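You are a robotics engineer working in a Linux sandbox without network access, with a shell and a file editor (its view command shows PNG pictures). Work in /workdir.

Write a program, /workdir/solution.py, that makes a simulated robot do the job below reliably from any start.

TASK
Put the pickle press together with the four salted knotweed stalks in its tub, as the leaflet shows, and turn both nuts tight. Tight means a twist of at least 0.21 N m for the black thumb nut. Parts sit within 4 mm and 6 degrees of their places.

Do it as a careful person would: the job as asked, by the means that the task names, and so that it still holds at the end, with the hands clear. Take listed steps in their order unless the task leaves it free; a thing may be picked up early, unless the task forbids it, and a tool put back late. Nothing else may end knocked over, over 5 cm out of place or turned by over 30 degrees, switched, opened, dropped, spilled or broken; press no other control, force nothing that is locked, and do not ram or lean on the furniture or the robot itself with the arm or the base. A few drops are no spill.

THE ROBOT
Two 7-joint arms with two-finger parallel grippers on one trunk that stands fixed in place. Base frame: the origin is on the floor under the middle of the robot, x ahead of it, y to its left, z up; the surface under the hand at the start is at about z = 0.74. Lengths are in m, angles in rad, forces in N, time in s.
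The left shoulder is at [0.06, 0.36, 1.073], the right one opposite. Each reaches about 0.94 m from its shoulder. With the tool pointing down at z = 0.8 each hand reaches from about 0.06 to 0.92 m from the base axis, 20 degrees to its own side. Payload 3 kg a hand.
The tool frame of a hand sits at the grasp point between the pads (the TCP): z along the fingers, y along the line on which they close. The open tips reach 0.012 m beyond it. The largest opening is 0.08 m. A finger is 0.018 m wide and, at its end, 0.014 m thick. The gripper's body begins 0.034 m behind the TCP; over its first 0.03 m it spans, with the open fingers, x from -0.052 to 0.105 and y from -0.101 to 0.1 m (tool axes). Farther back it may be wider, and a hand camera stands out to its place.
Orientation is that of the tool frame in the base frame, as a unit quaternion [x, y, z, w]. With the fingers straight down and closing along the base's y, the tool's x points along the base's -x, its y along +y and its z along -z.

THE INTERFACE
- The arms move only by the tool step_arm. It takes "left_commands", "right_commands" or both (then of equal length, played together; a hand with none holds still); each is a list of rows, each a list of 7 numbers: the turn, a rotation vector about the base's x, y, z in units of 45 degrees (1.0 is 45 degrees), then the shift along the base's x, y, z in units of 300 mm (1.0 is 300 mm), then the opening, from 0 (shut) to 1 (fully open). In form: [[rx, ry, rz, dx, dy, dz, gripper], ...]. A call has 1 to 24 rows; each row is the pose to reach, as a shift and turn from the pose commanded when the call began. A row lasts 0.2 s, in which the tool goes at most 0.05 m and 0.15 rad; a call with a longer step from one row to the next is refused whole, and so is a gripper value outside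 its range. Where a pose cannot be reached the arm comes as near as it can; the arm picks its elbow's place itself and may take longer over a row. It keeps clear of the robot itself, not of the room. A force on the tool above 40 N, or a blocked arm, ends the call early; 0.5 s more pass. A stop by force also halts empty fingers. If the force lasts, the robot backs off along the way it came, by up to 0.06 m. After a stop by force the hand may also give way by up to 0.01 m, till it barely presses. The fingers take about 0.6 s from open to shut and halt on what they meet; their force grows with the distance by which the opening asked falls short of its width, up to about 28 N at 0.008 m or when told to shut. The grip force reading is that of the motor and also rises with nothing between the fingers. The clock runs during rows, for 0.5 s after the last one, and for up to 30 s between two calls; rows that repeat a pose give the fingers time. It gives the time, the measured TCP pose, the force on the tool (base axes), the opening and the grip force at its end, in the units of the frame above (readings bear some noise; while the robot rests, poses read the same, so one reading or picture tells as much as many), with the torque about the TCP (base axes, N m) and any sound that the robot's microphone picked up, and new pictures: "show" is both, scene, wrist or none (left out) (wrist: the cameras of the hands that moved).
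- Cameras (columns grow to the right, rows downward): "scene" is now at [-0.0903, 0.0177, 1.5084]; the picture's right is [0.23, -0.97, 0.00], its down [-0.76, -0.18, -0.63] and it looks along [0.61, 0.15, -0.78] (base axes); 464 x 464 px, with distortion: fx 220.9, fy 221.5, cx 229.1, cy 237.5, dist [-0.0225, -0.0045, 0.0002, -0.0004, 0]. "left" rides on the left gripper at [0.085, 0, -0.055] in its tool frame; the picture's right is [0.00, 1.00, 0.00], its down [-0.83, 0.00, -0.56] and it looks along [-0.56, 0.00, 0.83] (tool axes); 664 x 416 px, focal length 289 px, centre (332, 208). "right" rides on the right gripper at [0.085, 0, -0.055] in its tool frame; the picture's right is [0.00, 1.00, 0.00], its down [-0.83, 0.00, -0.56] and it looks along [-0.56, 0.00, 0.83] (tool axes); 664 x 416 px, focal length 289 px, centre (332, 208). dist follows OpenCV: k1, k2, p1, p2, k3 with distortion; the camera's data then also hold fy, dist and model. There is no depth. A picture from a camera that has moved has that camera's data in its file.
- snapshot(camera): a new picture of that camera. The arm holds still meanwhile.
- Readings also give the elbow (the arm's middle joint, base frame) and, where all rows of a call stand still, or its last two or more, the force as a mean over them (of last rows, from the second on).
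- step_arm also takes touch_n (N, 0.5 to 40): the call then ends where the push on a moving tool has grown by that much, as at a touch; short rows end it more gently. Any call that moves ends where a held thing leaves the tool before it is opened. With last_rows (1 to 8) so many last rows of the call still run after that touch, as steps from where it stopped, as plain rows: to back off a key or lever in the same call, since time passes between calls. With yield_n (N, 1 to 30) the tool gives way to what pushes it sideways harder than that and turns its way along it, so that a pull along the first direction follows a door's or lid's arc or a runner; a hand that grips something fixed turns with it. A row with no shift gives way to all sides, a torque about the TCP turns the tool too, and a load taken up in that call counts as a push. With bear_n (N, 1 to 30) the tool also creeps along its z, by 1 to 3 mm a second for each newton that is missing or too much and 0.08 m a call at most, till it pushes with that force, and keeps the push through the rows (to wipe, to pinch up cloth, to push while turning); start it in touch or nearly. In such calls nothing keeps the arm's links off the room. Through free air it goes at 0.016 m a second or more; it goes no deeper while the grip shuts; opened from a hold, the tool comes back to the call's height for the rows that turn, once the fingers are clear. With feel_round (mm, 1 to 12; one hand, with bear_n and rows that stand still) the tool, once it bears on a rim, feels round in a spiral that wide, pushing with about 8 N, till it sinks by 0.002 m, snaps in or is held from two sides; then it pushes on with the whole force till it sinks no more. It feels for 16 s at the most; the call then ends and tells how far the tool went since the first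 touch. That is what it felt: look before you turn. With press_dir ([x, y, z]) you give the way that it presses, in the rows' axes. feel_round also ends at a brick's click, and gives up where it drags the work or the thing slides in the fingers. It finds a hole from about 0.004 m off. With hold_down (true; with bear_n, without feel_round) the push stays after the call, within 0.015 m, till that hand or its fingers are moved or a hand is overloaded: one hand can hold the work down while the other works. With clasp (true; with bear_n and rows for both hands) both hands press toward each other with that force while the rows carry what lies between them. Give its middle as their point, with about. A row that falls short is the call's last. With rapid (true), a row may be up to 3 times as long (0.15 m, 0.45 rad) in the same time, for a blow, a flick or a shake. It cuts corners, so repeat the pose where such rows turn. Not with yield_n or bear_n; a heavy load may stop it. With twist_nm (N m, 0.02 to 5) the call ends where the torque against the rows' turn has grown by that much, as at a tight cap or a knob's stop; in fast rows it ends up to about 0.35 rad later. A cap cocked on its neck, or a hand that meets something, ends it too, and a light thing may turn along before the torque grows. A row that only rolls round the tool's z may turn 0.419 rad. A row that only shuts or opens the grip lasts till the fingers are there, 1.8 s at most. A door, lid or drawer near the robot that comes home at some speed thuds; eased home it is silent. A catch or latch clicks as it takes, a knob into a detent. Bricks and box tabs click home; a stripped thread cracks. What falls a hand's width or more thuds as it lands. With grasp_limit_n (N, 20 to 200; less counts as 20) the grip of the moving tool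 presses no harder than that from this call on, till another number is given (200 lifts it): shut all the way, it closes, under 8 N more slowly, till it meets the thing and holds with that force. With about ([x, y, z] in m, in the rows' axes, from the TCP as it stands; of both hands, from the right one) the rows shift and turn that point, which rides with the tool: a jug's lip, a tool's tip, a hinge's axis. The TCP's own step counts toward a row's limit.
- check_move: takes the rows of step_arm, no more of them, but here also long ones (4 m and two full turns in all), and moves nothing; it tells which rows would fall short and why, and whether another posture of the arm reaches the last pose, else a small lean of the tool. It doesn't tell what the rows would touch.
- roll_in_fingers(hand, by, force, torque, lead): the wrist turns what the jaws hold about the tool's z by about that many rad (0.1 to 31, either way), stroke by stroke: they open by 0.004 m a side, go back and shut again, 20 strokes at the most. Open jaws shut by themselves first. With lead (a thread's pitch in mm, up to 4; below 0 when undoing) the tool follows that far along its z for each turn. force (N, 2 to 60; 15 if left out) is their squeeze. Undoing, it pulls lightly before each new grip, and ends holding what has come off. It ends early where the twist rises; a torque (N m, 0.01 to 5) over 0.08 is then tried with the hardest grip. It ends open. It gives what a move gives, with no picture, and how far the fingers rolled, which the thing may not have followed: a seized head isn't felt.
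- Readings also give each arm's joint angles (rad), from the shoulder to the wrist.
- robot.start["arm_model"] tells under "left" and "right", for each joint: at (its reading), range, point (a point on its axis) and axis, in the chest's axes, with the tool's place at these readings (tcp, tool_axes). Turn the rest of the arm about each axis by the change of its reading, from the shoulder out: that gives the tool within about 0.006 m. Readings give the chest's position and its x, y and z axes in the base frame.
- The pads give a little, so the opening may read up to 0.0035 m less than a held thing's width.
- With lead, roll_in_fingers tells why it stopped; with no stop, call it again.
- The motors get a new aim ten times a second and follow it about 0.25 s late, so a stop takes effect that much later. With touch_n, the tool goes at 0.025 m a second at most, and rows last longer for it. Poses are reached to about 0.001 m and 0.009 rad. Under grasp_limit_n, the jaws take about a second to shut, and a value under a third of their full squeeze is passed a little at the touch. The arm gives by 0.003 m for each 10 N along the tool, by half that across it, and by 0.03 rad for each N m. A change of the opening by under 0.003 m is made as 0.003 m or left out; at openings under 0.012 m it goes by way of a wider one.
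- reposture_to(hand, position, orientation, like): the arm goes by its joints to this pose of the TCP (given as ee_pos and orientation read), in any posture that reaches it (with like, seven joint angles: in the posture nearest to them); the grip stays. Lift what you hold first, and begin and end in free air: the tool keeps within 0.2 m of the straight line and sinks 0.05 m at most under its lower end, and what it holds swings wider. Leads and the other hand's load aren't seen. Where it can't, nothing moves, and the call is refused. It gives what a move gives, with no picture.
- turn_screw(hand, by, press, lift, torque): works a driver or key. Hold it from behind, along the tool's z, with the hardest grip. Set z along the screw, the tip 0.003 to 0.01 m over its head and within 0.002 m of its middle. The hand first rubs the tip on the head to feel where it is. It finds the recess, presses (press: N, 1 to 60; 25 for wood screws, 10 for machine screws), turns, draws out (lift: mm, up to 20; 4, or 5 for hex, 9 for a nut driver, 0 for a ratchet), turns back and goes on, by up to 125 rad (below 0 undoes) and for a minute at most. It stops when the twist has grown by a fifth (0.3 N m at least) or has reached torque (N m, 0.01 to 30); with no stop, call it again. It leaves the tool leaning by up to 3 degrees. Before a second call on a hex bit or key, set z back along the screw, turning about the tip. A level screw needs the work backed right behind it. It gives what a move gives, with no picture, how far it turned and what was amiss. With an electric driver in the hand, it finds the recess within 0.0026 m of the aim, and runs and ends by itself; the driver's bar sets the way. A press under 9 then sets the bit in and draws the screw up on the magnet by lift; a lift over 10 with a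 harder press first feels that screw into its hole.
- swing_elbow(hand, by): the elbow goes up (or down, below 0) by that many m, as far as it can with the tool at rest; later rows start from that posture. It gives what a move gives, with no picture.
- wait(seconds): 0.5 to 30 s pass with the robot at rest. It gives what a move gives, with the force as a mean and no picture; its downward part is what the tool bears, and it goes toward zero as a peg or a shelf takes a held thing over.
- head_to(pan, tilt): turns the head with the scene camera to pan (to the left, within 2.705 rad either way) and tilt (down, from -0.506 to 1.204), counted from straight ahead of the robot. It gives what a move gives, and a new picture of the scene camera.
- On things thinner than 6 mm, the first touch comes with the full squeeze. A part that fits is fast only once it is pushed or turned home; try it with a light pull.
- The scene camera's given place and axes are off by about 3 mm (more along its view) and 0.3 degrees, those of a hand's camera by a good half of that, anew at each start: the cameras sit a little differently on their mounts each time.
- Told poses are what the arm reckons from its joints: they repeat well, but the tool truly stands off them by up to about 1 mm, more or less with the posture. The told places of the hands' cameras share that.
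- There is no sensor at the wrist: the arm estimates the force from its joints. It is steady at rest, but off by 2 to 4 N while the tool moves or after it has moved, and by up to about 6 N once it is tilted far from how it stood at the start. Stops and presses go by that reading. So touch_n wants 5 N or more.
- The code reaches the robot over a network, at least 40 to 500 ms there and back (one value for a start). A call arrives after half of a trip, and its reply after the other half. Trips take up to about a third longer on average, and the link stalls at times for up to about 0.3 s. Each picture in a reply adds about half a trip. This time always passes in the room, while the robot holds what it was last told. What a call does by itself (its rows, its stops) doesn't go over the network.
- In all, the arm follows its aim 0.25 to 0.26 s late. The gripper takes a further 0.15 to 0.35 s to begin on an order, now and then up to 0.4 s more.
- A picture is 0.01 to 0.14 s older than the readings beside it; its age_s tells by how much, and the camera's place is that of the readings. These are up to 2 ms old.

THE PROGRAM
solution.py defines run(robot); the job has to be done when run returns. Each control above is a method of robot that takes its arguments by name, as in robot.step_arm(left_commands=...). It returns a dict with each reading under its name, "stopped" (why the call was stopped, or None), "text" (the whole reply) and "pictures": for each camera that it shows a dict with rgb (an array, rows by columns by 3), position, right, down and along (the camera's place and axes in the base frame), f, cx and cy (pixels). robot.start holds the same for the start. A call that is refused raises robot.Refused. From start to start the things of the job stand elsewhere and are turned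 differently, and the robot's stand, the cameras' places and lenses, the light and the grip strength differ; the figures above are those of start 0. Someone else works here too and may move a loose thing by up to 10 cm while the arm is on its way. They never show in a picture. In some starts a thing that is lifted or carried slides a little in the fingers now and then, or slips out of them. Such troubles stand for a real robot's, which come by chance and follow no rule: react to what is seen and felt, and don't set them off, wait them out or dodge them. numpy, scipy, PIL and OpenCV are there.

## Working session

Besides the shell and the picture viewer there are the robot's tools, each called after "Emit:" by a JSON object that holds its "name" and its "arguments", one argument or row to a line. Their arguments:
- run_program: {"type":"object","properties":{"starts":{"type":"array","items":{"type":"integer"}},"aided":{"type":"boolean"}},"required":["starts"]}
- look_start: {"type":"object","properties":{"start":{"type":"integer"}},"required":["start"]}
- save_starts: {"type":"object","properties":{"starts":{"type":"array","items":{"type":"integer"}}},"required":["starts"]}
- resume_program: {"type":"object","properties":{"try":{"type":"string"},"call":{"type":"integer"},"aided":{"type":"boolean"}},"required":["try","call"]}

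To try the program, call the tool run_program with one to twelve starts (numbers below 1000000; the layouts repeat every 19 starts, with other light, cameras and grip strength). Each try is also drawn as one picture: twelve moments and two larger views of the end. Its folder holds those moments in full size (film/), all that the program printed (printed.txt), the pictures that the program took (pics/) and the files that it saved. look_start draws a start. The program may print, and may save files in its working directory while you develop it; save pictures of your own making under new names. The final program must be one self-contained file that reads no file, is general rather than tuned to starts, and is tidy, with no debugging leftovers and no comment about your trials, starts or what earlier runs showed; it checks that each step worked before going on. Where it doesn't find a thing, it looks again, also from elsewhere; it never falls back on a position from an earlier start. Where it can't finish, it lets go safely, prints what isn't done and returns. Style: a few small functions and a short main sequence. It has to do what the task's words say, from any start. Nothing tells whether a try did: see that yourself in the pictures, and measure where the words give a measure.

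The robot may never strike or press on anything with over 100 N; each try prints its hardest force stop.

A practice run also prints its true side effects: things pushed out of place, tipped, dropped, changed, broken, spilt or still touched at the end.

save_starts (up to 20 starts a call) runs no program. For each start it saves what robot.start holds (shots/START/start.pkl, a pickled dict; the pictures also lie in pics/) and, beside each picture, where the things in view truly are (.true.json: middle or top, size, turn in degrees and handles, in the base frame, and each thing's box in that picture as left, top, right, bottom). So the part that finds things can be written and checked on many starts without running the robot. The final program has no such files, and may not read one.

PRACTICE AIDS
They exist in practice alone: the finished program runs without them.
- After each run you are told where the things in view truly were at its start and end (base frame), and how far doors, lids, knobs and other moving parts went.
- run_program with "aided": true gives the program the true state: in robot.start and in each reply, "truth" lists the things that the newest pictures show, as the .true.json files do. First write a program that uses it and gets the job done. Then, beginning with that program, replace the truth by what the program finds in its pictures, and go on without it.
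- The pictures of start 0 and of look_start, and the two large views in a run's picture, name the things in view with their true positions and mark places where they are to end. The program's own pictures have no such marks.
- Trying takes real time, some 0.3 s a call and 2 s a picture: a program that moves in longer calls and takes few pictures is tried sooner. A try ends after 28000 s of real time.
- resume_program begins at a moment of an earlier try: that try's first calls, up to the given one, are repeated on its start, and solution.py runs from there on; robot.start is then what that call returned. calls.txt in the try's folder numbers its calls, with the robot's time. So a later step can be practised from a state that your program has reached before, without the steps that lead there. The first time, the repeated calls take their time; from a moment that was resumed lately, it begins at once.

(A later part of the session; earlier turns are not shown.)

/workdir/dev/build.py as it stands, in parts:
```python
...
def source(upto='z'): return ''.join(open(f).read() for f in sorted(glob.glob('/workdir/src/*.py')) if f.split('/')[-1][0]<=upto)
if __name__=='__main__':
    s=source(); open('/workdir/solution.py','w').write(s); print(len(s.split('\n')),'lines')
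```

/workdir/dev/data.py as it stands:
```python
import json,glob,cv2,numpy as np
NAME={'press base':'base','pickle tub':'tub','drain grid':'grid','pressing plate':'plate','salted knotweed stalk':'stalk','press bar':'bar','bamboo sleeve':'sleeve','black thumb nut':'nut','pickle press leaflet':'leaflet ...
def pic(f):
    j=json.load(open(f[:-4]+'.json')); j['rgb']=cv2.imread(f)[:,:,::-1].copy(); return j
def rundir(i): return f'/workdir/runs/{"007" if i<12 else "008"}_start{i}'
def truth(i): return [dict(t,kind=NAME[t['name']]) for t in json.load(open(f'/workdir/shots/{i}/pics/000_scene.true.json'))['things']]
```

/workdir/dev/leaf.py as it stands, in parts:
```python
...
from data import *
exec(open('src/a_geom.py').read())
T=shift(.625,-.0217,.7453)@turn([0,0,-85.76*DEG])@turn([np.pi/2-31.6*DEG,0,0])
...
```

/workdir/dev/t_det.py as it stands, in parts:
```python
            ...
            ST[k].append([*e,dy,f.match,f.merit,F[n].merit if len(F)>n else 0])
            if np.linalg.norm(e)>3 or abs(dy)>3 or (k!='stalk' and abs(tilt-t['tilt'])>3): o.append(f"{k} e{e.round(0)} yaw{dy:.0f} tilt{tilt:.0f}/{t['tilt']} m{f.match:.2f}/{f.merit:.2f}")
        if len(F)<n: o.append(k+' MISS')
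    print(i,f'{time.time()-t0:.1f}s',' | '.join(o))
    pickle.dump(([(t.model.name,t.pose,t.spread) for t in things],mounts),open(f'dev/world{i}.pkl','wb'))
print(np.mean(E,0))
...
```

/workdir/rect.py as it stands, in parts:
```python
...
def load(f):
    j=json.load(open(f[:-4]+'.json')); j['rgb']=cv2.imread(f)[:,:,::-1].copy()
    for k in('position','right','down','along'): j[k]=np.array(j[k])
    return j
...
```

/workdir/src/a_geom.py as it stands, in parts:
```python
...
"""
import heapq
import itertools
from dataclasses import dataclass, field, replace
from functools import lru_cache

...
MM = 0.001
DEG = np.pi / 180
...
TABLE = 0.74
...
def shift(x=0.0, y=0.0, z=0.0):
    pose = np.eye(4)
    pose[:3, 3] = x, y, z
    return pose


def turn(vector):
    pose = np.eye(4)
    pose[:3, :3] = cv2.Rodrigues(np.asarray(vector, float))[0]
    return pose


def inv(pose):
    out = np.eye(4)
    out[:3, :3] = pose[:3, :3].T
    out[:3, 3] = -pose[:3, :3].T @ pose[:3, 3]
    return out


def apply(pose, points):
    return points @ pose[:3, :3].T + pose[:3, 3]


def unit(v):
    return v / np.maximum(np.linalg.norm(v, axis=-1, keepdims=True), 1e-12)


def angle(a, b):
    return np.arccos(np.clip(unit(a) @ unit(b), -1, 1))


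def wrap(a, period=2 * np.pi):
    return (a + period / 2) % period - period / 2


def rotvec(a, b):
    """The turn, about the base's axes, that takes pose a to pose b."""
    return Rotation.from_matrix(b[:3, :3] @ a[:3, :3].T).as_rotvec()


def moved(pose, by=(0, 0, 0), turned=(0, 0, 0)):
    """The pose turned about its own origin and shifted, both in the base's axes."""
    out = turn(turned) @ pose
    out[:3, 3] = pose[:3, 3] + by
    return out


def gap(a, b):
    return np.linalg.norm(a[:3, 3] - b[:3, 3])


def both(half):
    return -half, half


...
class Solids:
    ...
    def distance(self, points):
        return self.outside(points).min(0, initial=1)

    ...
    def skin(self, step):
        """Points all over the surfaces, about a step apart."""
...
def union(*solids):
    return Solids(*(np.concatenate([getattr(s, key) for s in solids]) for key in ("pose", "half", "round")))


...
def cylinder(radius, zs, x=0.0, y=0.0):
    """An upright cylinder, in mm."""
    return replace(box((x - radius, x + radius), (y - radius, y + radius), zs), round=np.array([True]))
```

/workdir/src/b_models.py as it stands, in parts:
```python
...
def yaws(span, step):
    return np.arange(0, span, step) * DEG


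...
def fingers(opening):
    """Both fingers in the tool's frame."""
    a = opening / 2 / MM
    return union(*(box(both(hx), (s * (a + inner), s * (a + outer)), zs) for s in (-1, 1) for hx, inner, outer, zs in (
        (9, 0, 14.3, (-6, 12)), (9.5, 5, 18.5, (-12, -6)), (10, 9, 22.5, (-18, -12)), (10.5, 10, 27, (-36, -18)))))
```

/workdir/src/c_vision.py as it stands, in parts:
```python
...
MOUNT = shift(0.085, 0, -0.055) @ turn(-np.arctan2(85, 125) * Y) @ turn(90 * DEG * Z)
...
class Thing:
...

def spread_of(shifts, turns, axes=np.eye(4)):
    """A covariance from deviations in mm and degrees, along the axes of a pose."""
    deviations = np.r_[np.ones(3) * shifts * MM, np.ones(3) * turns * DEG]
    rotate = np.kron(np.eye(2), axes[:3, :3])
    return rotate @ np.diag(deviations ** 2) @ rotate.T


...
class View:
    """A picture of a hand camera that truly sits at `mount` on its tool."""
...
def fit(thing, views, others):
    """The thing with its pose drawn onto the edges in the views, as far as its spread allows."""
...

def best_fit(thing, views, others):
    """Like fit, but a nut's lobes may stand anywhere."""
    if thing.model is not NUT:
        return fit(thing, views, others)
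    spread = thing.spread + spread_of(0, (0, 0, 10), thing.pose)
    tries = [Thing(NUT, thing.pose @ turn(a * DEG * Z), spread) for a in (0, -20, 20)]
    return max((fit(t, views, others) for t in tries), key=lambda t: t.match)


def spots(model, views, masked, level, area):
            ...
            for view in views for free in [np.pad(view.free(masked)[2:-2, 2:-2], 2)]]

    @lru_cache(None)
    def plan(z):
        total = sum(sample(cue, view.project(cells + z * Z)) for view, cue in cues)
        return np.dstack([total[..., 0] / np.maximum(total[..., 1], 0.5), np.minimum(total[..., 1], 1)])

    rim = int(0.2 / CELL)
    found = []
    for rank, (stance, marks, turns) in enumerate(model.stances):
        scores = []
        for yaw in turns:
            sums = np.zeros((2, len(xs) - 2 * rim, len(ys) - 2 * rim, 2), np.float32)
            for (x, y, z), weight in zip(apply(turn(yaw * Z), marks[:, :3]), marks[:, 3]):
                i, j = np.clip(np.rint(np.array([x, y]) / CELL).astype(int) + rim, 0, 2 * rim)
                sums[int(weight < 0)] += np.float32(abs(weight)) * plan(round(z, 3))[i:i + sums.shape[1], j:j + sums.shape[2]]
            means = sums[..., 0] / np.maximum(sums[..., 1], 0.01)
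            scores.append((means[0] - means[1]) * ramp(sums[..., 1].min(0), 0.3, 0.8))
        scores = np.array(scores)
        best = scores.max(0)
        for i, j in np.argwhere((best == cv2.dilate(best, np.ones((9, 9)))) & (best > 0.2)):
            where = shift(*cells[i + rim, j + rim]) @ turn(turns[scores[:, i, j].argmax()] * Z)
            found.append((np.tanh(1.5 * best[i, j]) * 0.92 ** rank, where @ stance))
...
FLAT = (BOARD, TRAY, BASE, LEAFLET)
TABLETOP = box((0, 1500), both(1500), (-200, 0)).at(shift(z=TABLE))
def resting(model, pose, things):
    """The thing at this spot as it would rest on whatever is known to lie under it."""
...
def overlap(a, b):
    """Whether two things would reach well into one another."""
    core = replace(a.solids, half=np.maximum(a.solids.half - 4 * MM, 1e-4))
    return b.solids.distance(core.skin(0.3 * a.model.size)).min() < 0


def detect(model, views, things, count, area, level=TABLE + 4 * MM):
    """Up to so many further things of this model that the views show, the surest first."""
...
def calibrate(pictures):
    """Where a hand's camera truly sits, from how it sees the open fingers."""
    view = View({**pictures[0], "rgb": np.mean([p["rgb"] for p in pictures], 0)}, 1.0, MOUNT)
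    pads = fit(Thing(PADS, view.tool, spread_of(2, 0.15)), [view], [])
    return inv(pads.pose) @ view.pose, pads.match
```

```bash
cd /workdir; python3 - <<'E'
import re
s=open('src/c_vision.py').read()
s=s.replace('''def spread_of(shifts, turns, axes=np.eye(4)):
    """A covariance from deviations in mm and degrees, along the axes of a pose."""
    deviations = np.r_[np.ones(3) * shifts * MM, np.ones(3) * turns * DEG]
    rotate = np.kron(np.eye(2), axes[:3, :3])
    return rotate @ np.diag(deviations ** 2) @ rotate.T
''','''def spread_of(shifts, turns, axes=np.eye(4), lever=(0, 0, 0)):
    """A covariance from deviations in mm and degrees along a pose's axes, for a point on a lever."""
    deviations = np.r_[np.ones(3) * shifts * MM, np.ones(3) * turns * DEG]
    rotate = np.kron(np.eye(2), axes[:3, :3])
    rotate[:3, 3:] = np.cross(axes[:3, :3].T, lever).T
    return rotate @ np.diag(deviations ** 2) @ rotate.T
''')
s=s.replace('''    found = []
    for merit, thing in sorted(fitted, key=lambda pair: -pair[0]):
        thing.merit = merit
        if not any(overlap(thing, other) for other in alike + found):
            found.append(thing)
    return found
''','''    parts = [t for t in things if t.model not in FLAT]
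    found = []
    for merit, thing in sorted(fitted, key=lambda pair: -pair[0]):
        if merit > 0.4 and not any(overlap(thing, other) for other in alike + parts + found):
            found.append(thing)
    return found[:count]
''')
s=s.replace('''def best_fit(thing, views, others):
    """Like fit, but a nut's lobes may stand anywhere."""
    if thing.model is not NUT:
        return fit(thing, views, others)
    spread = thing.spread + spread_of(0, (0, 0, 10), thing.pose)
    tries = [Thing(NUT, thing.pose @ turn(a * DEG * Z), spread) for a in (0, -20, 20)]
    return max((fit(t, views, others) for t in tries), key=lambda t: t.match)
''','''def best_fit(thing, views, others):
    """Like fit, but it also tries the turns that a nut's lobes or the tub's sides are easily taken for."""
    spins, spread = (0, 90) if thing.model is TUB else (0,), thing.spread
    if thing.model is NUT:
        spins, spread = (0, -20, 20), spread + spread_of(0, (0, 0, 10), thing.pose)
    tries = [Thing(thing.model, thing.pose @ turn(a * DEG * Z), spread) for a in spins]
    return max((fit(t, views, others) for t in tries), key=lambda t: t.match)
''')
open('src/c_vision.py','w').write(s)
E
cat > src/d_plan.py <<'E'


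# ---------------------------------------------------------------- parts and grips

DOWN = turn(180 * DEG * Y)
OPEN = 80 * MM
HAND = union(box(both(22), both(102), (-64, -34)), box(both(32), both(102), (-105, -64)),
             box((-52, 0), both(17), (-81, -46)), box((0, 107), both(23), (-85, -50)))
WRIST = union(cylinder(50, (-290, -105)), box(both(45), both(90), (-160, -125)))


@dataclass(eq=False)
class Grip:
    pose: np.ndarray                   # the tool's pose in the part's frame
    width: float                       # what the jaws read when they hold it
    opening: float
    cost: float


def grips(width, opening, tips, headings, pitches=(0, -12, 12, -25, 25), cost=0.0, frame=np.eye(4)):
    """Grips from above with the fingertips down to these points (mm); the first of each are preferred."""
    out = []
    for (i, tip), (j, heading), pitch in itertools.product(enumerate(tips), enumerate(headings), pitches):
        above = 12 * np.cos(pitch * DEG) + 9 * abs(np.sin(pitch * DEG))
        pose = shift(*(tip + above * Z) * MM) @ turn(heading * DEG * Z) @ DOWN @ turn(pitch * DEG * Y)
        out.append(Grip(frame @ pose, width * MM, opening * MM, cost + 0.4 * (i > 0) + 0.4 * j + abs(pitch) / 100))
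    return out


@dataclass(eq=False)
class Part:
    model: Model
    seats: list                        # its places, in the frame of the press's base
    alike: list                        # turns that leave it as it is
    grips: list
    depth: float                       # how far above its seat it begins to engage
    fall: float = 0.0                  # how far above its seat it may be let go


def seats(z, xs=(0,), lying=np.eye(4)):
    return [shift(x * MM, 0, z * MM) @ lying for x in xs]


def spins(step, ends=(np.eye(4),)):
    return [turn(a * Z) @ end for a in yaws(360, step) for end in ends]


EITHER_END = np.eye(4), DOWN
STEPS = (
    Part(TUB, seats(19.7), spins(180), grips(2.8, 28, [(x, 48.6, 25) for x in (0, -22, 22)], (0, 180)), 8 * MM),
    Part(GRID, seats(23.5), spins(180), grips(6.4, 12, [(0, 30, 7)], (90, -90)), 42 * MM),
    Part(STALK, seats(36, (39, 13, -13, -39), turn(90 * DEG * Z) @ LYING), spins(15, EITHER_END),
         grips(70, 80, [(0, 0, 0), (0, 0, 2.5)], (90,), (0,), frame=inv(LYING))
         + grips(15, 28, [(x, 0, -5) for x in (0, -27, 27)], (0,), cost=2, frame=inv(LYING)), 42 * MM, 48 * MM),
    Part(PLATE, seats(45), spins(180), grips(23.6, 44, [(x, 0, 20) for x in (0, -16, 16)], (0,)), 20 * MM),
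    Part(SLEEVE, seats(50.3, both(ROD_X)), spins(30, EITHER_END),
         grips(19, 38, [(0, 0, 20.5)], (0,))
         + grips(19, 34, [(20, 0, -8)], (0, 180), (-52, -42, 42, 52), frame=inv(LYING)), 96 * MM, 10 * MM),
    Part(BAR, seats(81.1), spins(180), grips(31.6, 46, [(x, 0, 3.8) for x in (0, -25, 25)], (0,)), 35 * MM),
    Part(NUT, seats(104.5, both(ROD_X)), spins(60),
         grips(28.1, 46, [(0, 0, 6)], (90,)) + grips(32.2, 46, [(0, 0, 6)], (0,), (0, -25, 25, -38, 38), 1), 11 * MM),
)


def raised(pose, by):
    return moved(pose, by * Z)


def backed(tool, by):
    return tool @ shift(z=-by)


@lru_cache(None)
def hand_points(opening, fine):
    steps = (3, 6, 15) if fine else (20, 20, 25)
    return np.vstack([s.skin(step * MM) for s, step in zip((fingers(opening), HAND, WRIST), steps)])


def clearance(tools, opening, solids):
    """The least distance between the hand, in any of these poses, and the solids."""
    return min(solids.near(apply(tool, hand_points(opening, False)), 25 * MM)
               .distance(apply(tool, hand_points(opening, True))).min() for tool in tools)


def crowding(tool, opening, solids):
    """The cost of bringing the hand so near to things on its way to this pose and from it."""
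    room = clearance([tool], opening, solids)
    if room > 0.8 * MM:
        way = [leave(tool, by * MM) for leave in (raised, backed) for by in (12, 30, 60)]
        room = min(room, clearance(way, opening, solids))
    return max(0.0, 3 * MM / room - 0.5) if room > 0.8 * MM else np.inf


def release(tool, opening, solids, fall):
    """How far above this pose the hand has room to let go, and what that costs."""
    for lift in np.arange(0, fall + MM / 2, MM):
        if lift > fall - MM / 2 or clearance([raised(tool, lift)], opening, solids) > 2 * MM:
            return lift, lift / 0.02 + crowding(raised(tool, lift), opening, solids)


def cheapest(ranked, extra):
    """Of these (cost, pose), in rising order, the one that is cheapest with its extra cost."""
    best = np.inf, None
    for cost, pose in ranked[:10]:
        if cost < best[0]:
            best = min(best, (cost + extra(pose), pose), key=lambda pair: pair[0])
    return best


# ---------------------------------------------------------------- arms

class Trouble(Exception):
    """Something did not go as it should."""


class Arm:
    """One arm with its hand camera. `held` is the part in its fingers, with its pose in the tool's frame."""

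    def __init__(self, robot, readings, side):
        self.robot, self.readings, self.side = robot, readings, side
        self.sign = 1 if side == "left" else -1
        self.shoulder = np.array(readings["chest position"]) + (0.06, 0.36 * self.sign, 0)
        self.rest = shift(0.41, 0.09 + 0.51 * self.sign, 1.05) @ DOWN
        self.opening, self.mount, self.held = OPEN, None, None

    @property
    def pose(self):
        pose = shift(*self.readings[self.side + "_ee_pos"])
        pose[:3, :3] = Rotation.from_quat(self.readings[self.side + "_orientation"]).as_matrix()
        return pose

    @property
    def width(self):
        return self.readings[self.side + "_gripper_width"]

    def stretch(self, tool):
        """From the shoulder to the wrist."""
        return tool[:3, 3] - 0.207 * tool[:3, 2] - self.shoulder

    def easy_yaw(self, tool):
        """The hand's yaw at this place with the last joint in the middle of its range."""
        x, y, _ = self.stretch(tool)
        return np.arctan2(y, x) - self.sign * 45 * DEG

    def yaw(self, tool):
        """The hand's yaw, counted the way round that the last joint can turn."""
        easy = self.easy_yaw(tool)
        return easy + wrap(np.arctan2(-tool[1, 0] - tool[0, 1], tool[1, 1] - tool[0, 0]) - easy)

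    def strain(self, tool, steepest):
        """The cost of a pose that leans, or that lies near the limits of the arm."""
        lean = angle(tool[:3, 2], -Z)
        if lean > steepest:
            return np.inf
        stretch = self.stretch(tool)
        near, far = np.hypot(*stretch[:2]), np.linalg.norm(stretch)
        wound = abs(self.yaw(tool) - self.easy_yaw(tool))
        if near < 0.262 or far > 0.78 or wound > 150 * DEG:
            return np.inf
        return ((lean / 0.45) ** 2 + (max(0, 0.31 - near) / 0.03) ** 2 + (max(0, far - 0.62) / 0.1) ** 2
                + (wound / 3) ** 4 + 0.1 * abs(self.yaw(tool) - self.yaw(self.pose)))

    def ranked(self, poses, grip, steepest):
        """Those poses of a part in which this arm can hold it so, as (cost, pose) in rising order."""
        costs = [(self.strain(pose @ grip.pose, steepest), pose) for pose in poses]
        return sorted((pair for pair in costs if pair[0] < np.inf), key=lambda pair: pair[0])

    def path(self, a, b):
        """Poses from a to b, a row apart, that keep off the shoulder and within the last joint's range."""
        ends = np.array([[*p[:3, 3], self.yaw(p), *rotvec(turn(self.yaw(p) * Z) @ DOWN, p)] for p in (a, b)])
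        swing = abs(ends[1, 3] - ends[0, 3]) + np.linalg.norm(ends[1, 4:] - ends[0, 4:])
        nearest = min(0.3, *(np.hypot(*self.stretch(p)[:2]) for p in (a, b)))
        poses = []
        for state in np.linspace(*ends, int(max(gap(a, b) / 0.042, swing / 0.14)) + 2)[1:]:
            pose = shift(*state[:3]) @ turn(state[4:]) @ turn(state[3] * Z) @ DOWN
            out = self.stretch(pose) * (1, 1, 0)
            poses.append(moved(pose, max(0, nearest - np.linalg.norm(out)) * unit(out)))
        return poses

    def rows(self, poses):
        start, turned, rows = self.pose, np.zeros(3), []
        for pose in poses:
            short = rotvec(start, pose)
            turned = min(short, short - 2 * np.pi * unit(short), key=lambda v: np.linalg.norm(v - turned))
            rows.append([*turned / (45 * DEG), *(pose[:3, 3] - start[:3, 3]) / 0.3, self.opening / OPEN])
        return {self.side + "_commands": np.array(rows).tolist()}

    def play(self, poses, **options):
        """One call of step_arm; tells why it was stopped, if it was."""
        self.readings.update(self.robot.step_arm(**self.rows(poses), **options))
        if self.held and self.width < 0.4 * self.held.width:
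            lost, self.held = self.held, None
            raise Trouble(f"the {lost.model.name} slipped out of the fingers")
        return self.readings["stopped"]

    def reaches(self, *stations):
        poses = []
        for a, b in itertools.pairwise([self.pose, *stations]):
            poses += self.path(a, b)[::-9][::-1]
        return "fall short" not in self.robot.check_move(**self.rows(poses[:24]))["text"]

    def go(self, target):
        """Move through free air."""
        for _ in range(4):
            poses = self.path(self.pose, target)
            if self.play(poses[:24]):
                raise Trouble(f"the {self.side} arm was stopped: {self.readings['stopped']}")
            if len(poses) <= 24:
                return

    def settle(self, target):
        """Move through free air, and correct what is then amiss."""
        for _ in range(3):
            self.go(target)
            if gap(self.pose, target) < 0.5 * MM and np.linalg.norm(rotvec(self.pose, target)) < 0.3 * DEG:
                return

    def feel(self, target):
        """Move until something is touched; tells how much of the way is left."""
        for _ in range(3):
            before = self.pose
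            stopped = self.play(self.path(before, target)[:24], touch_n=6)
            if not stopped or gap(self.pose, target) < 3 * MM or gap(self.pose, before) < 1.5 * MM:
                break
        return gap(self.pose, target)

    def jaws(self, opening):
        self.opening = opening
        self.play([self.pose])

    def picture(self):
        return self.robot.snapshot(camera=self.side)["pictures"][self.side]

    def look(self):
        return View(self.picture(), self.width, self.mount)
E
cat > src/e_job.py <<'E'


# ---------------------------------------------------------------- the job

AREA = (0.2, 0.9), (-0.6, 0.6)
COUNTS = {LEAFLET: 1, BOARD: 1, TRAY: 1, BASE: 1, PLATE: 1, BAR: 1, GRID: 1, TUB: 1, STALK: 4, NUT: 2, SLEEVE: 2}
OUTLOOKS = (                           # a camera's x, y to its own side, z, yaw and tilt
    (0.52, 0.25, 1.11, 0, 15), (0.36, 0.25, 1.06, 0, 5), (0.40, 0.37, 1.06, -45, 22), (0.46, 0.14, 1.08, 0, 12))
HOVER = 65 * MM


@dataclass(eq=False)
class Held:
    model: Model
    pose: np.ndarray                   # in the tool's frame
    width: float


@dataclass(eq=False)
class Plan:
    cost: float
    arm: Arm
    grip: Grip
    thing: Thing
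    start: np.ndarray                  # the thing's pose, turned to suit the grip
    goal: np.ndarray


class Bench:
    """What stands where, and the arms that work there."""

    def __init__(self, robot):
        readings = dict(robot.start)
        self.arms = [Arm(robot, readings, side) for side in ("left", "right")]
        self.base, self.loose, self.seated = None, [], []

    def things(self, but=None):
        return [t for t in [self.base, *self.loose, *self.seated] if t and t is not but]

    def obstacles(self, arm, but=None):
        resting_hands = [union(HAND, WRIST).at(other.rest) for other in self.arms if other is not arm]
        return union(TABLETOP, *resting_hands, *(t.solids for t in self.things(but)))

    def free_seats(self, part):
        places = [self.base.pose @ seat for seat in part.seats]
        return [p for p in places if not any(t.model is part.model and gap(t.pose, p) < 0.01 for t in self.seated)]

    def move_base(self, base):
        if self.base:
            if base.pose[:3, 0] @ self.base.pose[:3, 0] < 0:
                base.pose = base.pose @ turn(180 * DEG * Z)
            for thing in self.seated:
                thing.pose = base.pose @ inv(self.base.pose) @ thing.pose
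        self.base = base

    def refit(self, thing, view, spread, arm, method=fit):
        covers = [t.solids for t in self.things(thing) if not t.model.clear]
        if arm.held and not arm.held.model.clear:
            covers.append(arm.held.model.solids.at(view.tool @ arm.held.pose))
        return method(replace(thing, spread=spread), [view], covers)

    def travel(self, arm, target):
        """Go up, across and down, no higher than it takes to pass over everything."""
        points = hand_points(arm.opening or arm.held.width, False)
        if arm.held:
            points = np.vstack([points, apply(arm.held.pose, arm.held.model.solids.skin(15 * MM))])
        solids = union(TABLETOP.at(shift(z=0.055)), *(t.solids for t in self.things()))
        start = arm.pose
        for level in max(start[2, 3], target[2, 3]) + np.arange(0, 0.2, 0.015):
            up, over = (raised(p, level - p[2, 3]) for p in (start, target))
            if all(solids.distance(apply(p, points)).min() > 22 * MM for p in [up, *arm.path(up, over)]):
                break
        for a, b in ((start, up), (None, over), (over, target)):
            if a is None or gap(a, b) > MM:
                arm.go(b)

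    def withdraw(self, *arms):
        for arm in arms:
            if gap(arm.pose, arm.rest) > 0.03:
                self.travel(arm, arm.rest)


def outlook(arm, x, y, z, yaw, tilt):
    """The tool's pose for a view over the table."""
    tool = turn(arm.sign * yaw * DEG * Z) @ turn((34.2 - tilt) * DEG * Y) @ DOWN
    return moved(tool, (x, 0.03 + arm.sign * y, z) - (tool @ MOUNT)[:3, 3])


def survey(bench):
    """Find everything anew with the free hands' cameras; while some part is missing, look from further places."""
    busy = [arm for arm in bench.arms if arm.held]
    bench.withdraw(*busy)
    arms = sorted((arm for arm in bench.arms if not arm.held), key=lambda arm: -gap(arm.pose, arm.rest))
    pictures = {arm: [] for arm in arms}
    for count, place in enumerate(OUTLOOKS, 1):
        for arm in arms:
            arm.opening = OPEN
            bench.travel(arm, outlook(arm, *place))
            pictures[arm].append(arm.picture())
        if count > 1 and identify(bench, pictures, [BASE] if busy else COUNTS):
            return
    if not bench.base:
        raise Trouble("the base of the press is nowhere to be seen")


def identify(bench, pictures, models):
    """Enter the things of these models that the pictures show; tells whether that is all of them."""
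    for arm in pictures:
        if arm.mount is None:
            arm.mount = calibrate(pictures[arm])[0]
    views = [View(picture, OPEN, arm.mount) for arm in pictures for picture in pictures[arm]]
    bench.loose = [t for t in bench.loose if t.model not in models]
    complete = True
    for model in models:
        count = COUNTS[model] - sum(t.model is model for t in bench.seated)
        found = detect(model, views, bench.loose if model in FLAT else bench.things(), count, AREA) if count else []
        complete &= len(found) == count
        if model is not BASE:
            bench.loose += found
        elif found:
            bench.move_base(found[0])
    return complete


def plans(bench, part, goals, steepest):
    """Ways to take a loose part of this kind to one of the goals, the best first."""
    things = [t for t in bench.loose if t.model is part.model]
    options = []
    for arm, grip in itertools.product(bench.arms, part.grips):
        ends = arm.ranked([goal @ t for goal in goals for t in part.alike], grip, steepest)
        for thing in things if ends else ():
            starts = arm.ranked([thing.pose @ t for t in part.alike], grip, 55 * DEG)
            if starts:
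                options.append((grip.cost + starts[0][0] + ends[0][0], arm, grip, thing, starts, ends))

    def complete(_, arm, grip, thing, starts, ends):
        around, others = bench.obstacles(arm), bench.obstacles(arm, thing)
        cost, start = cheapest(starts, lambda p: crowding(p @ grip.pose, grip.opening, around))
        if cost < np.inf:
            more, goal = cheapest(ends, lambda p: release(p @ grip.pose, grip.opening, others, part.fall)[1])
            if more < np.inf:
                return Plan(grip.cost + cost + more, arm, grip, thing, start, goal)

    completed = filter(None, itertools.starmap(complete, sorted(options, key=lambda option: option[0])))
    while batch := list(itertools.islice(completed, 6)):
        yield from sorted(batch, key=lambda plan: plan.cost)


def choose(bench, part, goals, steepest):
    """The best plan that the arm can carry out, with the other arm out of its way."""
    for plan in plans(bench, part, goals, steepest):
        bench.withdraw(*(arm for arm in bench.arms if arm is not plan.arm))
        take, put = plan.start @ plan.grip.pose, plan.goal @ plan.grip.pose
        over = [raised(p, TABLE + 0.19 - p[2, 3]) for p in (take, put)]
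        if plan.arm.reaches(over[0], backed(take, HOVER), take, *over, put):
            return plan
    return None


def clear_spots(bench, model):
    """Upright poses for a part on the table, well away from other things and near the base."""
    solids = union(*(t.solids for t in bench.things() if t.model not in (BOARD, TRAY)))
    stance, reach = model.stances[0][0], np.abs(model.edges[:, :3]).max()
    spots = [shift(x, y, TABLE) @ stance for x in np.arange(0, 0.18, 0.03) + bench.base.pose[0, 3] - 0.05
             for y in np.arange(-0.39, 0.4, 0.03)]
    rooms = solids.distance(np.array([p[:3, 3] for p in spots])) - reach
    spots = [resting(model, spots[i], bench.things()) for i in np.argsort(-np.minimum(rooms, 0.08)) if rooms[i] > 0.01]
    pegs = union(*(t.solids for t in bench.things()))
    return [t.pose for t in spots if t.spread[2, 2] < MM ** 2
            and pegs.distance(apply(raised(t.pose, 3 * MM), model.solids.skin(4 * MM))).min() > 2 * MM][:12]


def pick(bench, plan):
    """Look at the part from close by, take it and lift it."""
    arm, grip, thing = plan.arm, plan.grip, plan.thing
    name = thing.model.name
    thing.pose, arm.opening = plan.start, grip.opening
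    bench.travel(arm, backed(thing.pose @ grip.pose, HOVER))
    seen = bench.refit(thing, arm.look(), thing.spread + spread_of((3, 3, 0.7), (0.7, 0.7, 3)), arm, best_fit)
    if seen.match < 0.45:
        raise Trouble(f"the {name} is not where it was")
    thing.pose = seen.pose
    tool = thing.pose @ grip.pose
    if crowding(tool, grip.opening, bench.obstacles(arm)) == np.inf:
        raise Trouble(f"there is no room for the fingers at the {name}")
    arm.settle(backed(tool, 25 * MM))
    if arm.feel(tool) > 3.5 * MM:
        raise Trouble(f"the fingers met something on their way to the {name}")
    before = inv(arm.pose) @ thing.pose
    arm.jaws(0)
    if not 0.5 * grip.width < arm.width < grip.width + 5 * MM:
        arm.jaws(grip.opening)
        raise Trouble(f"the fingers missed the {name}")
    pose = inv(grip.pose)
    pose[[0, 2], 3] = before[[0, 2], 3]
    arm.held = Held(thing.model, pose, arm.width)
    bench.loose.remove(thing)
    arm.feel(raised(arm.pose, 20 * MM))


def check_hold(arm, view):
    """See how the part truly sits in the fingers: as it was taken, or slid."""
    pose = view.tool @ arm.held.pose
    lever = pose[:3, 3] - view.tool[:3, 3]
    firm, slid = (fit(Thing(arm.held.model, pose, spread_of(*spread, view.tool, lever)), [view], [])
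                  for spread in (((0.8, 0.4, 0.8), (0.7, 1, 0.7)), ((4, 0.5, 4), (1.5, 8, 2))))
    arm.held.pose = inv(view.tool) @ (slid if slid.match > firm.match + 0.05 else firm).pose


def check_base(bench, arm, view):
    """Refresh the base's pose; tells whether it still stands about where it did."""
    base = bench.refit(bench.base, view, spread_of((2, 2, 0.8), (0.3, 0.3, 1.5)), arm)
    if base.match > 0.45:
        bench.move_base(base)
    return base.match > 0.45


def aim(bench, arm, part, seat, opening):
    """The tool's pose for letting the held part go at this seat, and how far above the seat that is."""
    tool = bench.base.pose @ seat @ inv(arm.held.pose)
    lift, cost = release(tool, opening, bench.obstacles(arm), part.fall)
    if cost == np.inf:
        raise Trouble(f"the {part.model.name} has slid too far in the fingers")
    return raised(tool, lift), lift


def insert(arm, tool, lift):
    """Lower the held part to its seat, feeling round for the way in if it lands on a rim."""
    deep = tool if lift else raised(tool, -1.5 * MM)
    if arm.feel(deep) > 4.5 * MM:
        arm.play([arm.pose] * 2, bear_n=9, feel_round=4, press_dir=[0, 0, -1])
        arm.feel(raised(arm.pose, deep[2, 3] - arm.pose[2, 3]))
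    return arm.pose[2, 3] - tool[2, 3] < 3 * MM


def let_go(arm, opening):
    arm.held = None
    arm.jaws(opening)
    arm.feel(backed(arm.pose, 15 * MM))
    arm.go(backed(arm.pose, HOVER - 15 * MM))


def place(bench, part, plan):
    """Bring the held part over its seat, line it up by sight, lower it, let go and see that it sits."""
    arm, opening, name = plan.arm, plan.grip.opening, part.model.name
    seat = inv(bench.base.pose) @ plan.goal
    over_rods = max(part.depth, ROD_TOP * MM - seat[2, 3]) + 25 * MM
    for _ in range(3):
        tool, lift = aim(bench, arm, part, seat, opening)
        bench.travel(arm, raised(tool, over_rods - lift))
        view = arm.look()
        check_hold(arm, view)
        if not check_base(bench, arm, view):
            survey(bench)
            continue
        tool, lift = aim(bench, arm, part, seat, opening)
        arm.go(raised(tool, max(part.depth - lift, 0) + 10 * MM))
        view = arm.look()
        check_hold(arm, view)
        check_base(bench, arm, view)
        tool, lift = aim(bench, arm, part, seat, opening)
        arm.settle(raised(tool, max(part.depth - lift, 0) + 4 * MM))
        if insert(arm, tool, lift):
            break
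        arm.feel(raised(arm.pose, part.depth + 10 * MM))
    else:
        raise Trouble(f"the {name} does not go into its place")
    let_go(arm, opening)
    view = arm.look()
    thing = Thing(part.model, bench.base.pose @ seat, spread_of(2, 3))
    bench.seated.append(thing)
    check_base(bench, arm, view)
    seen = bench.refit(thing, view, thing.spread, arm, best_fit if part.model is NUT else fit)
    if seen.match < 0.3 or gap(seen.pose, thing.pose) > 4 * MM or angle(seen.pose[:3, 2], thing.pose[:3, 2]) > 6 * DEG:
        bench.seated.remove(thing)
        raise Trouble(f"the {name} does not sit in its place")


def set_down(bench, arm, goal, opening):
    """Stand the held part on the table."""
    bench.travel(arm, raised(goal @ inv(arm.held.pose), 20 * MM))
    check_hold(arm, arm.look())
    tool = goal @ inv(arm.held.pose)
    arm.go(raised(tool, 8 * MM))
    arm.feel(raised(tool, -2 * MM))
    bench.loose.append(Thing(arm.held.model, goal, spread_of((2, 2, 0.6), (0.5, 0.5, 3))))
    let_go(arm, opening)


def unload(bench):
    """Put down whatever a hand still holds, on a clear spot."""
    for arm in bench.arms:
        if arm.held:
            grip = Grip(inv(arm.held.pose), arm.held.width, min(OPEN, arm.held.width + 12 * MM), 0)
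            goals = [spot @ t if arm.held.model.size < 0.03 else moved(spot, turned=a * Z)
                     for spot in clear_spots(bench, arm.held.model) for a, t in zip(yaws(360, 30), spins(30))]
            solids = bench.obstacles(arm)
            goal = cheapest(arm.ranked(goals, grip, 60 * DEG), lambda p: crowding(p @ grip.pose, grip.opening, solids))[1]
            if goal is not None:
                set_down(bench, arm, goal, grip.opening)


def fit_one(bench, part):
    """Put one more part of this kind in its place, by way of a clear spot if one grip can't do it."""
    for _ in range(3):
        if plan := choose(bench, part, bench.free_seats(part), 30 * DEG):
            pick(bench, plan)
            return place(bench, part, plan)
        if not (plan := choose(bench, part, clear_spots(bench, part.model), 55 * DEG)):
            break
        pick(bench, plan)
        set_down(bench, plan.arm, plan.goal, plan.grip.opening)
    raise Trouble(f"no {part.model.name} can be taken")


PITCH, STROKE = 1.25 * MM, 240 * DEG
NUT_DOWN = 97.2 * MM


def twist(arm, by, step, torque):
    """Screw down by up to this angle; tells how far it went and whether the twist stopped it."""
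    first, stopped = arm.pose, None
    for angles in np.array_split(np.arange(round(by / step)), np.ceil(round(by / step) / 24)):
        poses = [moved(arm.pose, -PITCH * a / (2 * np.pi) * Z, -a * Z) for a in step * (1 + np.arange(len(angles)))]
        if stopped := arm.play(poses, twist_nm=torque):
            break
    return arm.yaw(first) - arm.yaw(arm.pose), bool(stopped)


def tighten(bench, nut):
    """Turn a nut down stroke by stroke: briskly, slowly near the bar, and at last against the twist."""
    grip = STEPS[-1].grips[0]
    arm, (_, pose) = min(((arm, pair) for arm in bench.arms for pair in arm.ranked([nut.pose @ t for t in spins(60)], grip, 0.1)),
                         key=lambda option: option[1][0])
    bench.withdraw(*(other for other in bench.arms if other is not arm))
    arm.opening = grip.opening
    bench.travel(arm, backed(pose @ grip.pose, 45 * MM))
    view = arm.look()
    if not check_base(bench, arm, view):
        raise Trouble("the press is not where it was")
    seen = bench.refit(nut, view, spread_of((0.4, 0.4, 3), (0.5, 0.5, 5)), arm, best_fit)
    if seen.match < 0.4:
        raise Trouble("a nut is not on its rod")
    nut.pose = moved(shift(*nut.pose[:2, 3], seen.pose[2, 3]), turned=np.arctan2(*seen.pose[1::-1, 0]) * Z)
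    firm = False
    for _ in range(24):
        left = 2 * np.pi * ((inv(bench.base.pose) @ nut.pose)[2, 3] - NUT_DOWN) / PITCH
        tool = nut.pose @ grip.pose
        wound = arm.easy_yaw(tool) + STROKE / 2 - arm.yaw(tool)
        ...
E
```

```text
(no output)
```

```bash
cd /workdir; python3 - <<'E'
s=open('src/e_job.py').read()
s=s[:s.index('PITCH, STROKE = ')]
s+='''def wind_up(arm, nut):
    """The tool's pose on the nut's flats from which a whole stroke can be turned."""
    tool = nut.pose @ FLATS.pose
    spin = arm.easy_yaw(tool) + STROKE / 2 - arm.yaw(tool)
    return moved(tool, turned=(spin - wrap(spin, 60 * DEG)) * Z)


def check_nut(bench, arm, nut):
    """See how high the nut stands on its rod, and how it is turned; tells its height over the bar."""
    view = arm.look()
    if not check_base(bench, arm, view):
        raise Trouble("the press is not where it was")
    seen = bench.refit(nut, view, spread_of((0.4, 0.4, 3), (0.5, 0.5, 5)), arm, best_fit)
    if seen.match < 0.4:
        raise Trouble("a nut is not to be seen on its rod")
    nut.pose = shift(*nut.pose[:2, 3], seen.pose[2, 3]) @ turn(np.arctan2(seen.pose[1, 0], seen.pose[0, 0]) * Z)
    return (inv(bench.base.pose) @ nut.pose)[2, 3] - NUT_DOWN


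def tighten(bench, nut):
    """Screw a nut down: briskly at first, slowly near the bar, and with a fresh grip up to the full twist."""
    arm = min(bench.arms, key=lambda arm: np.linalg.norm(arm.stretch(nut.pose @ FLATS.pose)) + 0.1 * -gap(arm.pose, arm.rest))
    bench.withdraw(*(other for other in bench.arms if other is not arm))
    arm.opening = FLATS.opening
    above = shift(*nut.pose[:3, 3]) @ turn(arm.easy_yaw(nut.pose @ FLATS.pose) * Z) @ DOWN
    bench.travel(arm, backed(above, HOVER))
    height = check_nut(bench, arm, nut)
    arm.roll(arm.yaw(wind_up(arm, nut)) - arm.yaw(arm.pose))
    arm.settle(backed(wind_up(arm, nut), 25 * MM))
    if arm.feel(wind_up(arm, nut)) > 3 * MM:
        raise Trouble("the fingers met something on their way to a nut")
    snug = nut in bench.tight
    for _ in range(20):
        arm.settle(wind_up(arm, nut))
        arm.jaws(0)
        if abs(arm.width - FLATS.width - 2 * MM) > 4 * MM:
            raise Trouble("the fingers missed a nut")
        start = arm.yaw(arm.pose)
        if snug:
            stopped = arm.roll(-36 * DEG, 1.5 * DEG, twist_nm=0.35)
        elif height > 1.6 * PITCH:
            stopped = arm.roll(-STROKE, twist_nm=0.3)
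        else:
            stopped = arm.roll(-STROKE, 5 * DEG, twist_nm=0.2)
        spin = arm.yaw(arm.pose) - start
        height += PITCH * spin / (2 * np.pi)
        nut.pose = moved(nut.pose, PITCH * spin / (2 * np.pi) * Z, spin * Z)
        arm.jaws(FLATS.opening)
        if snug and stopped:
            break
        snug = stopped
        arm.roll(arm.yaw(wind_up(arm, nut)) - arm.yaw(arm.pose))
    else:
        raise Trouble("a nut turns without getting tight")
    arm.go(backed(arm.pose, 45 * MM))
    if check_nut(bench, arm, nut) > 2 * MM:
        raise Trouble("a nut is stuck above the bar")
    bench.tight.add(nut)


def stand_clear(bench):
    """Take the hands up out of the work, and put down what they hold."""
    for arm in bench.arms:
        if not arm.held and not arm.opening:
            arm.jaws(arm.width + 10 * MM)
        if arm.pose[2, 3] < TABLE + 0.17:
            arm.feel(raised(arm.pose, 30 * MM))
    unload(bench)


def assemble(bench):
    """Take stock, and carry on with the leaflet's steps from wherever the work stands."""
    stand_clear(bench)
    survey(bench)
    for part in STEPS:
        while bench.free_seats(part):
            fit_one(bench, part)
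    nuts = [thing for thing in bench.seated if thing.model is NUT]
    for nut in nuts + nuts[:1]:
        tighten(bench, nut)


def undone(bench):
    missing = [part.model.name for part in STEPS if not bench.base or bench.free_seats(part)]
    return ", ".join([f"fitting the {name}" for name in missing] + ["tightening the nuts"])


def run(robot):
    bench = Bench(robot)
    for _ in range(ATTEMPTS):
        try:
            assemble(bench)
            print("The press is put together and both nuts are tight.")
            break
        except (Trouble, robot.Refused) as trouble:
            print(f"Taking stock again: {trouble}.")
    else:
        print(f"Not done: {undone(bench)}.")
        with suppress(Trouble, robot.Refused):
            stand_clear(bench)
    with suppress(Trouble, robot.Refused):
        bench.withdraw(*bench.arms)
'''
s=s.replace('''HOVER = 65 * MM
''','''HOVER = 65 * MM
FLATS = STEPS[-1].grips[0]
NUT_DOWN, STROKE = 97.2 * MM, 240 * DEG
ATTEMPTS = 10
''')
s=s.replace("self.base, self.loose, self.seated = None, [], []","self.base, self.loose, self.seated, self.tight = None, [], [], set()")
s=s.replace('''        raise Trouble(f"there is no room for the fingers at the {name}")
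''','''        return False
''').replace('''    arm.feel(raised(arm.pose, 20 * MM))


def check_hold''','''    arm.feel(raised(arm.pose, 20 * MM))
    return True


def check_hold''').replace('''    """Look at the part from close by, take it and lift it."""''','''    """Look at the part from close by, take it and lift it, unless the look shows no room for the fingers."""''')
s=s.replace('''    for _ in range(3):
        if plan := choose(bench, part, bench.free_seats(part), 30 * DEG):
            pick(bench, plan)
            return place(bench, part, plan)
        if not (plan := choose(bench, part, clear_spots(bench, part.model), 55 * DEG)):
            break
        pick(bench, plan)
        set_down(bench, plan.arm, plan.goal, plan.grip.opening)
''','''    for _ in range(4):
        if plan := choose(bench, part, bench.free_seats(part), 30 * DEG):
            if pick(bench, plan):
                return place(bench, part, plan)
        elif plan := choose(bench, part, clear_spots(bench, part.model), 55 * DEG):
            if pick(bench, plan):
                set_down(bench, plan.arm, plan.goal, plan.grip.opening)
        else:
            break
''')
open('src/e_job.py','w').write(s)
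s=open('src/d_plan.py').read()
s=s.replace('''        for _ in range(3):
            self.go(target)
            if gap(self.pose, target) < 0.5 * MM and np.linalg.norm(rotvec(self.pose, target)) < 0.3 * DEG:
                return
''','''        for _ in range(3):
            if gap(self.pose, target) > 0.6 * MM or np.linalg.norm(rotvec(self.pose, target)) > 0.5 * DEG:
                self.go(target)
''')
s=s.replace('''    def jaws(self''','''    def roll(self, by, step=23 * DEG, **options):
        """Turn about the vertical, rising or sinking as a nut on its rod; tells whether it was stopped."""
        count = int(np.ceil(abs(by) / step))
        for first in range(0, count, 24):
            angles = by / count * (1 + np.arange(min(24, count - first)))
            if self.play([moved(self.pose, PITCH * a / (2 * np.pi) * Z, a * Z) for a in angles], **options):
                return True
        return False

    def jaws(self''')
s=s.replace("OPEN = 80 * MM\n","OPEN, PITCH = 80 * MM, 1.25 * MM\n")
open('src/d_plan.py','w').write(s)
s=open('src/a_geom.py').read()
s=s.replace("import heapq\nimport itertools\nfrom dataclasses import dataclass, field, replace","import itertools\nfrom contextlib import suppress\nfrom dataclasses import dataclass, replace")
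open('src/a_geom.py','w').write(s)
E
cat > dev/t_plan.py <<'E'
import sys,time,pickle; sys.path[:0]=['dev','.']
from data import *; from build import source
exec(source('e'))
MM_={m.name:m for m in COUNTS}
class Fake: pass
def bench_of(i):
    r=Fake(); r.start=pickle.load(open(f'shots/{i}/start.pkl','rb')); b=Bench(r)
    for n,p,s in pickle.load(open(f'dev/world{i}.pkl','rb'))[0]:
        t=Thing(MM_[n],p,s)
        if n=='base': b.base=t
        else: b.loose.append(t)
    return b
def desc(pl,part):
    a,b=pl.start@pl.grip.pose,pl.goal@pl.grip.pose
    return f"{part.model.name[:3]}{pl.arm.side[0].upper()}g{part.grips.index(pl.grip)}:{pl.cost:.1f}"+(f"({angle(a[:3,2],-Z)/DEG:.0f},{angle(b[:3,2],-Z)/DEG:.0f})" if max(angle(a[:3,2],-Z),angle(b[:3,2],-Z))>3*DEG else '')
if __name__=='__main__':
  for i in (map(int,sys.argv[1:]) if len(sys.argv)>1 else range(19)):
    b=bench_of(i); t0=time.time(); o=[]
    for part in STEPS:
        for _ in range(8):
            if not b.free_seats(part): break
            pl=next(plans(b,part,b.free_seats(part),30*DEG),None)
            if pl: b.loose.remove(pl.thing); b.seated.append(Thing(part.model,pl.goal,None)); o.append(desc(pl,part)); continue
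            pl=next(plans(b,part,clear_spots(b,part.model),55*DEG),None)
            if not pl: o.append(part.model.name+' NONE'); break
            b.loose.remove(pl.thing); b.loose.append(Thing(part.model,pl.goal,None)); o.append('VIA-'+desc(pl,part))
    print(i,f'{time.time()-t0:.0f}s',' '.join(o),flush=True)
E
python3 dev/t_det.py 2>&1 | tail -32 | cut -c1-200 | grep -v " med " ; python3 dev/t_plan.py 0 1 2
```

```text
Traceback (most recent call last):
  File "/workdir/dev/t_det.py", line 20, in <module>
    ST[k].append([*e,dy,f.match,f.merit,F[n].merit if len(F)>n else 0])
                                ^^^^^^^
AttributeError: 'Thing' object has no attribute 'merit'
0 33s tubLg0:0.2 griLg2:2.4(12,12) staLg0:2.9 staLg0:2.9 staLg0:2.9 staLg0:3.0 plaLg0:0.1 sleRg0:0.9 VIA-sleRg7:8.2(42,48) sleLg0:1.0 barRg0:0.7 nutRg0:0.1 nutRg0:0.2
1 29s tubLg0:0.2 griLg2:2.5(13,12) staLg0:2.9 staLg0:2.9 staLg0:2.9 staLg0:2.9 plaLg0:0.2 sleRg0:0.9 sleRg0:1.0 barRg10:0.9 nutRg0:0.1 nutLg0:0.3
2 25s tubLg0:0.3 griLg2:2.6(12,12) staLg0:2.9 staLg0:3.0 staLg0:3.0 staRg0:3.0 plaRg0:0.5 sleRg0:0.9 sleRg0:1.0 barRg0:0.5 nutRg0:0.1 nutLg6:3.7(26,25)
```

```bash
cd /workdir; sed -i 's/,f.merit,F\[n\].merit if len(F)>n else 0\]/,0,0]/; s#/{f.merit:.2f}##' dev/t_det.py
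python3 - <<'E'
s=open('src/d_plan.py').read()
s=s.replace("union(box(both(22), both(102), (-64, -34)), box(both(32), both(102), (-105, -64)),","union(box(both(22), both(102), (-105, -34)), cylinder(33, (-105, -60)),")
s=s.replace('''                + (wound / 3) ** 4 + 0.1 * abs(self.yaw(tool) - self.yaw(self.pose)))''','''                + (wound / 3) ** 4 + 0.1 * abs(self.yaw(tool) - yaw_now))''')
s=s.replace("def strain(self, tool, steepest):","def strain(self, tool, yaw_now):")
s=s.replace('''        lean = angle(tool[:3, 2], -Z)
        if lean > steepest:
            return np.inf
        stretch = self.stretch(tool)''','''        lean, stretch = angle(tool[:3, 2], -Z), self.stretch(tool)''')
s=s.replace('''        costs = [(self.strain(pose @ grip.pose, steepest), pose) for pose in poses]
''','''        tools, yaw_now = np.reshape(poses, (-1, 4, 4)) @ grip.pose, self.yaw(self.pose)
        costs = [(self.strain(tool, yaw_now), pose) for tool, pose in zip(tools, poses) if -tool[2, 2] > np.cos(steepest)]
''')
open('src/d_plan.py','w').write(s)
E
python3 -m cProfile -s cumtime dev/t_plan.py 0 2>&1 | head -32 | cut -c1-150; python3 dev/t_det.py 2>&1 | cut -c1-200 | grep -v " med "
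```

```text
0 29s tubLg0:0.2 griLg0:1.5 staLg0:2.9 staLg0:2.9 staLg0:2.9 staLg0:3.0 plaLg0:0.1 sleRg0:0.9 VIA-sleRg7:8.2(42,48) sleLg0:1.0 barRg0:0.7 nutRg0:0.1 n
         1754044 function calls (1739381 primitive calls) in 29.322 seconds

   Ordered by: cumulative time

   ncalls  tottime  percall  cumtime  percall filename:lineno(function)
    387/1    0.030    0.000   29.328   29.328 {built-in method builtins.exec}
        1    0.003    0.003   29.328   29.328 t_plan.py:1(<module>)
  773/772    0.000    0.000   28.706    0.037 {built-in method builtins.next}
       27    0.057    0.002   28.705    1.063 <string>:1000(plans)
       90    0.001    0.000   27.923    0.310 <string>:1011(complete)
      165    0.003    0.000   27.902    0.169 <string>:732(cheapest)
     8974    0.012    0.000   27.554    0.003 <string>:710(clearance)
    18806    0.020    0.000   27.545    0.001 {built-in method builtins.min}
    20368    0.053    0.000   27.525    0.001 <string>:712(<genexpr>)
    22859   13.260    0.001   26.219    0.001 <string>:98(outside)
      373    0.003    0.000   26.089    0.070 <string>:1015(<lambda>)
      373    0.029    0.000   26.087    0.070 <string>:725(release)
    11394    0.120    0.000   14.916    0.001 <string>:111(near)
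    11465    0.127    0.000   11.827    0.001 <string>:108(distance)
    23029    7.915    0.000    7.915    0.000 <string>:95(local)
      542    0.006    0.000    5.836    0.011 <string>:716(crowding)
    22859    0.014    0.000    5.027    0.000 einsumfunc.py:1057(einsum)
    22859    5.013    0.000    5.013    0.000 {built-in method numpy._core._multiarray_umath.c_einsum}
      169    0.001    0.000    1.807    0.011 <string>:1013(<lambda>)
       56    0.003    0.000    1.274    0.023 __init__.py:1(<module>)
     1014    0.059    0.000    0.724    0.001 <string>:791(ranked)
    23299    0.713    0.000    0.713    0.000 <string>:42(apply)
    12664    0.078    0.000    0.622    0.000 <string>:781(strain)
    472/4    0.002    0.000    0.447    0.112 <frozen importlib._bootstrap>:1349(_find_and_load)
    471/4    0.002    0.000    0.447    0.112 <frozen importlib._bootstrap>:1304(_find_and_load_unlocked)
    450/5    0.001    0.000    0.446    0.089 <frozen importlib._bootstrap>:911(_load_unlocked)
0 6.9s 
1 5.8s nut e[ 0. -1.  3.] yaw-1 tilt1/0 m0.86
2 5.7s nut e[ 1. -0.  3.] yaw8 tilt51/51 m0.78
3 6.0s leaflet e[ 1. -2.  3.] yaw-0 tilt1/0 m0.84
4 5.9s board e[-1.  3. -0.] yaw0 tilt0/0 m0.82
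5 5.8s board e[-1. -5. -0.] yaw-0 tilt0/0 m0.87
6 6.4s 
7 6.1s 
8 6.5s leaflet e[ 3. -1.  1.] yaw-1 tilt1/0 m0.81
9 6.6s board e[-1.  3. -0.] yaw0 tilt0/0 m0.68
10 6.6s leaflet e[-0. -1.  3.] yaw-0 tilt2/0 m0.76
11 7.1s tub e[-4. -2.  5.] yaw-1 tilt3/0 m0.71 | stalk e[ 2. -1. -4.] yaw-0 tilt0/8 m0.90
12 6.0s leaflet e[-0. -1.  3.] yaw0 tilt2/0 m0.83 | nut e[0. 0. 0.] yaw2 tilt4/0 m0.93
13 5.7s 
14 7.0s leaflet e[ 2. -1.  1.] yaw-1 tilt1/0 m0.83
15 6.1s tub e[-0.  1. -4.] yaw-0 tilt8/8 m0.74
16 6.4s leaflet e[ 3. -2.  1.] yaw0 tilt1/0 m0.74
17 6.4s tub e[-2.  1.  2.] yaw-0 tilt5/0 m0.63
18 6.9s grid e[-2. -3.  3.] yaw1 tilt5/9 m0.83 | tub e[ 3.  3. -5.] yaw-1 tilt2/5 m0.61
[0.24816819 0.11302568 0.27264207]
```

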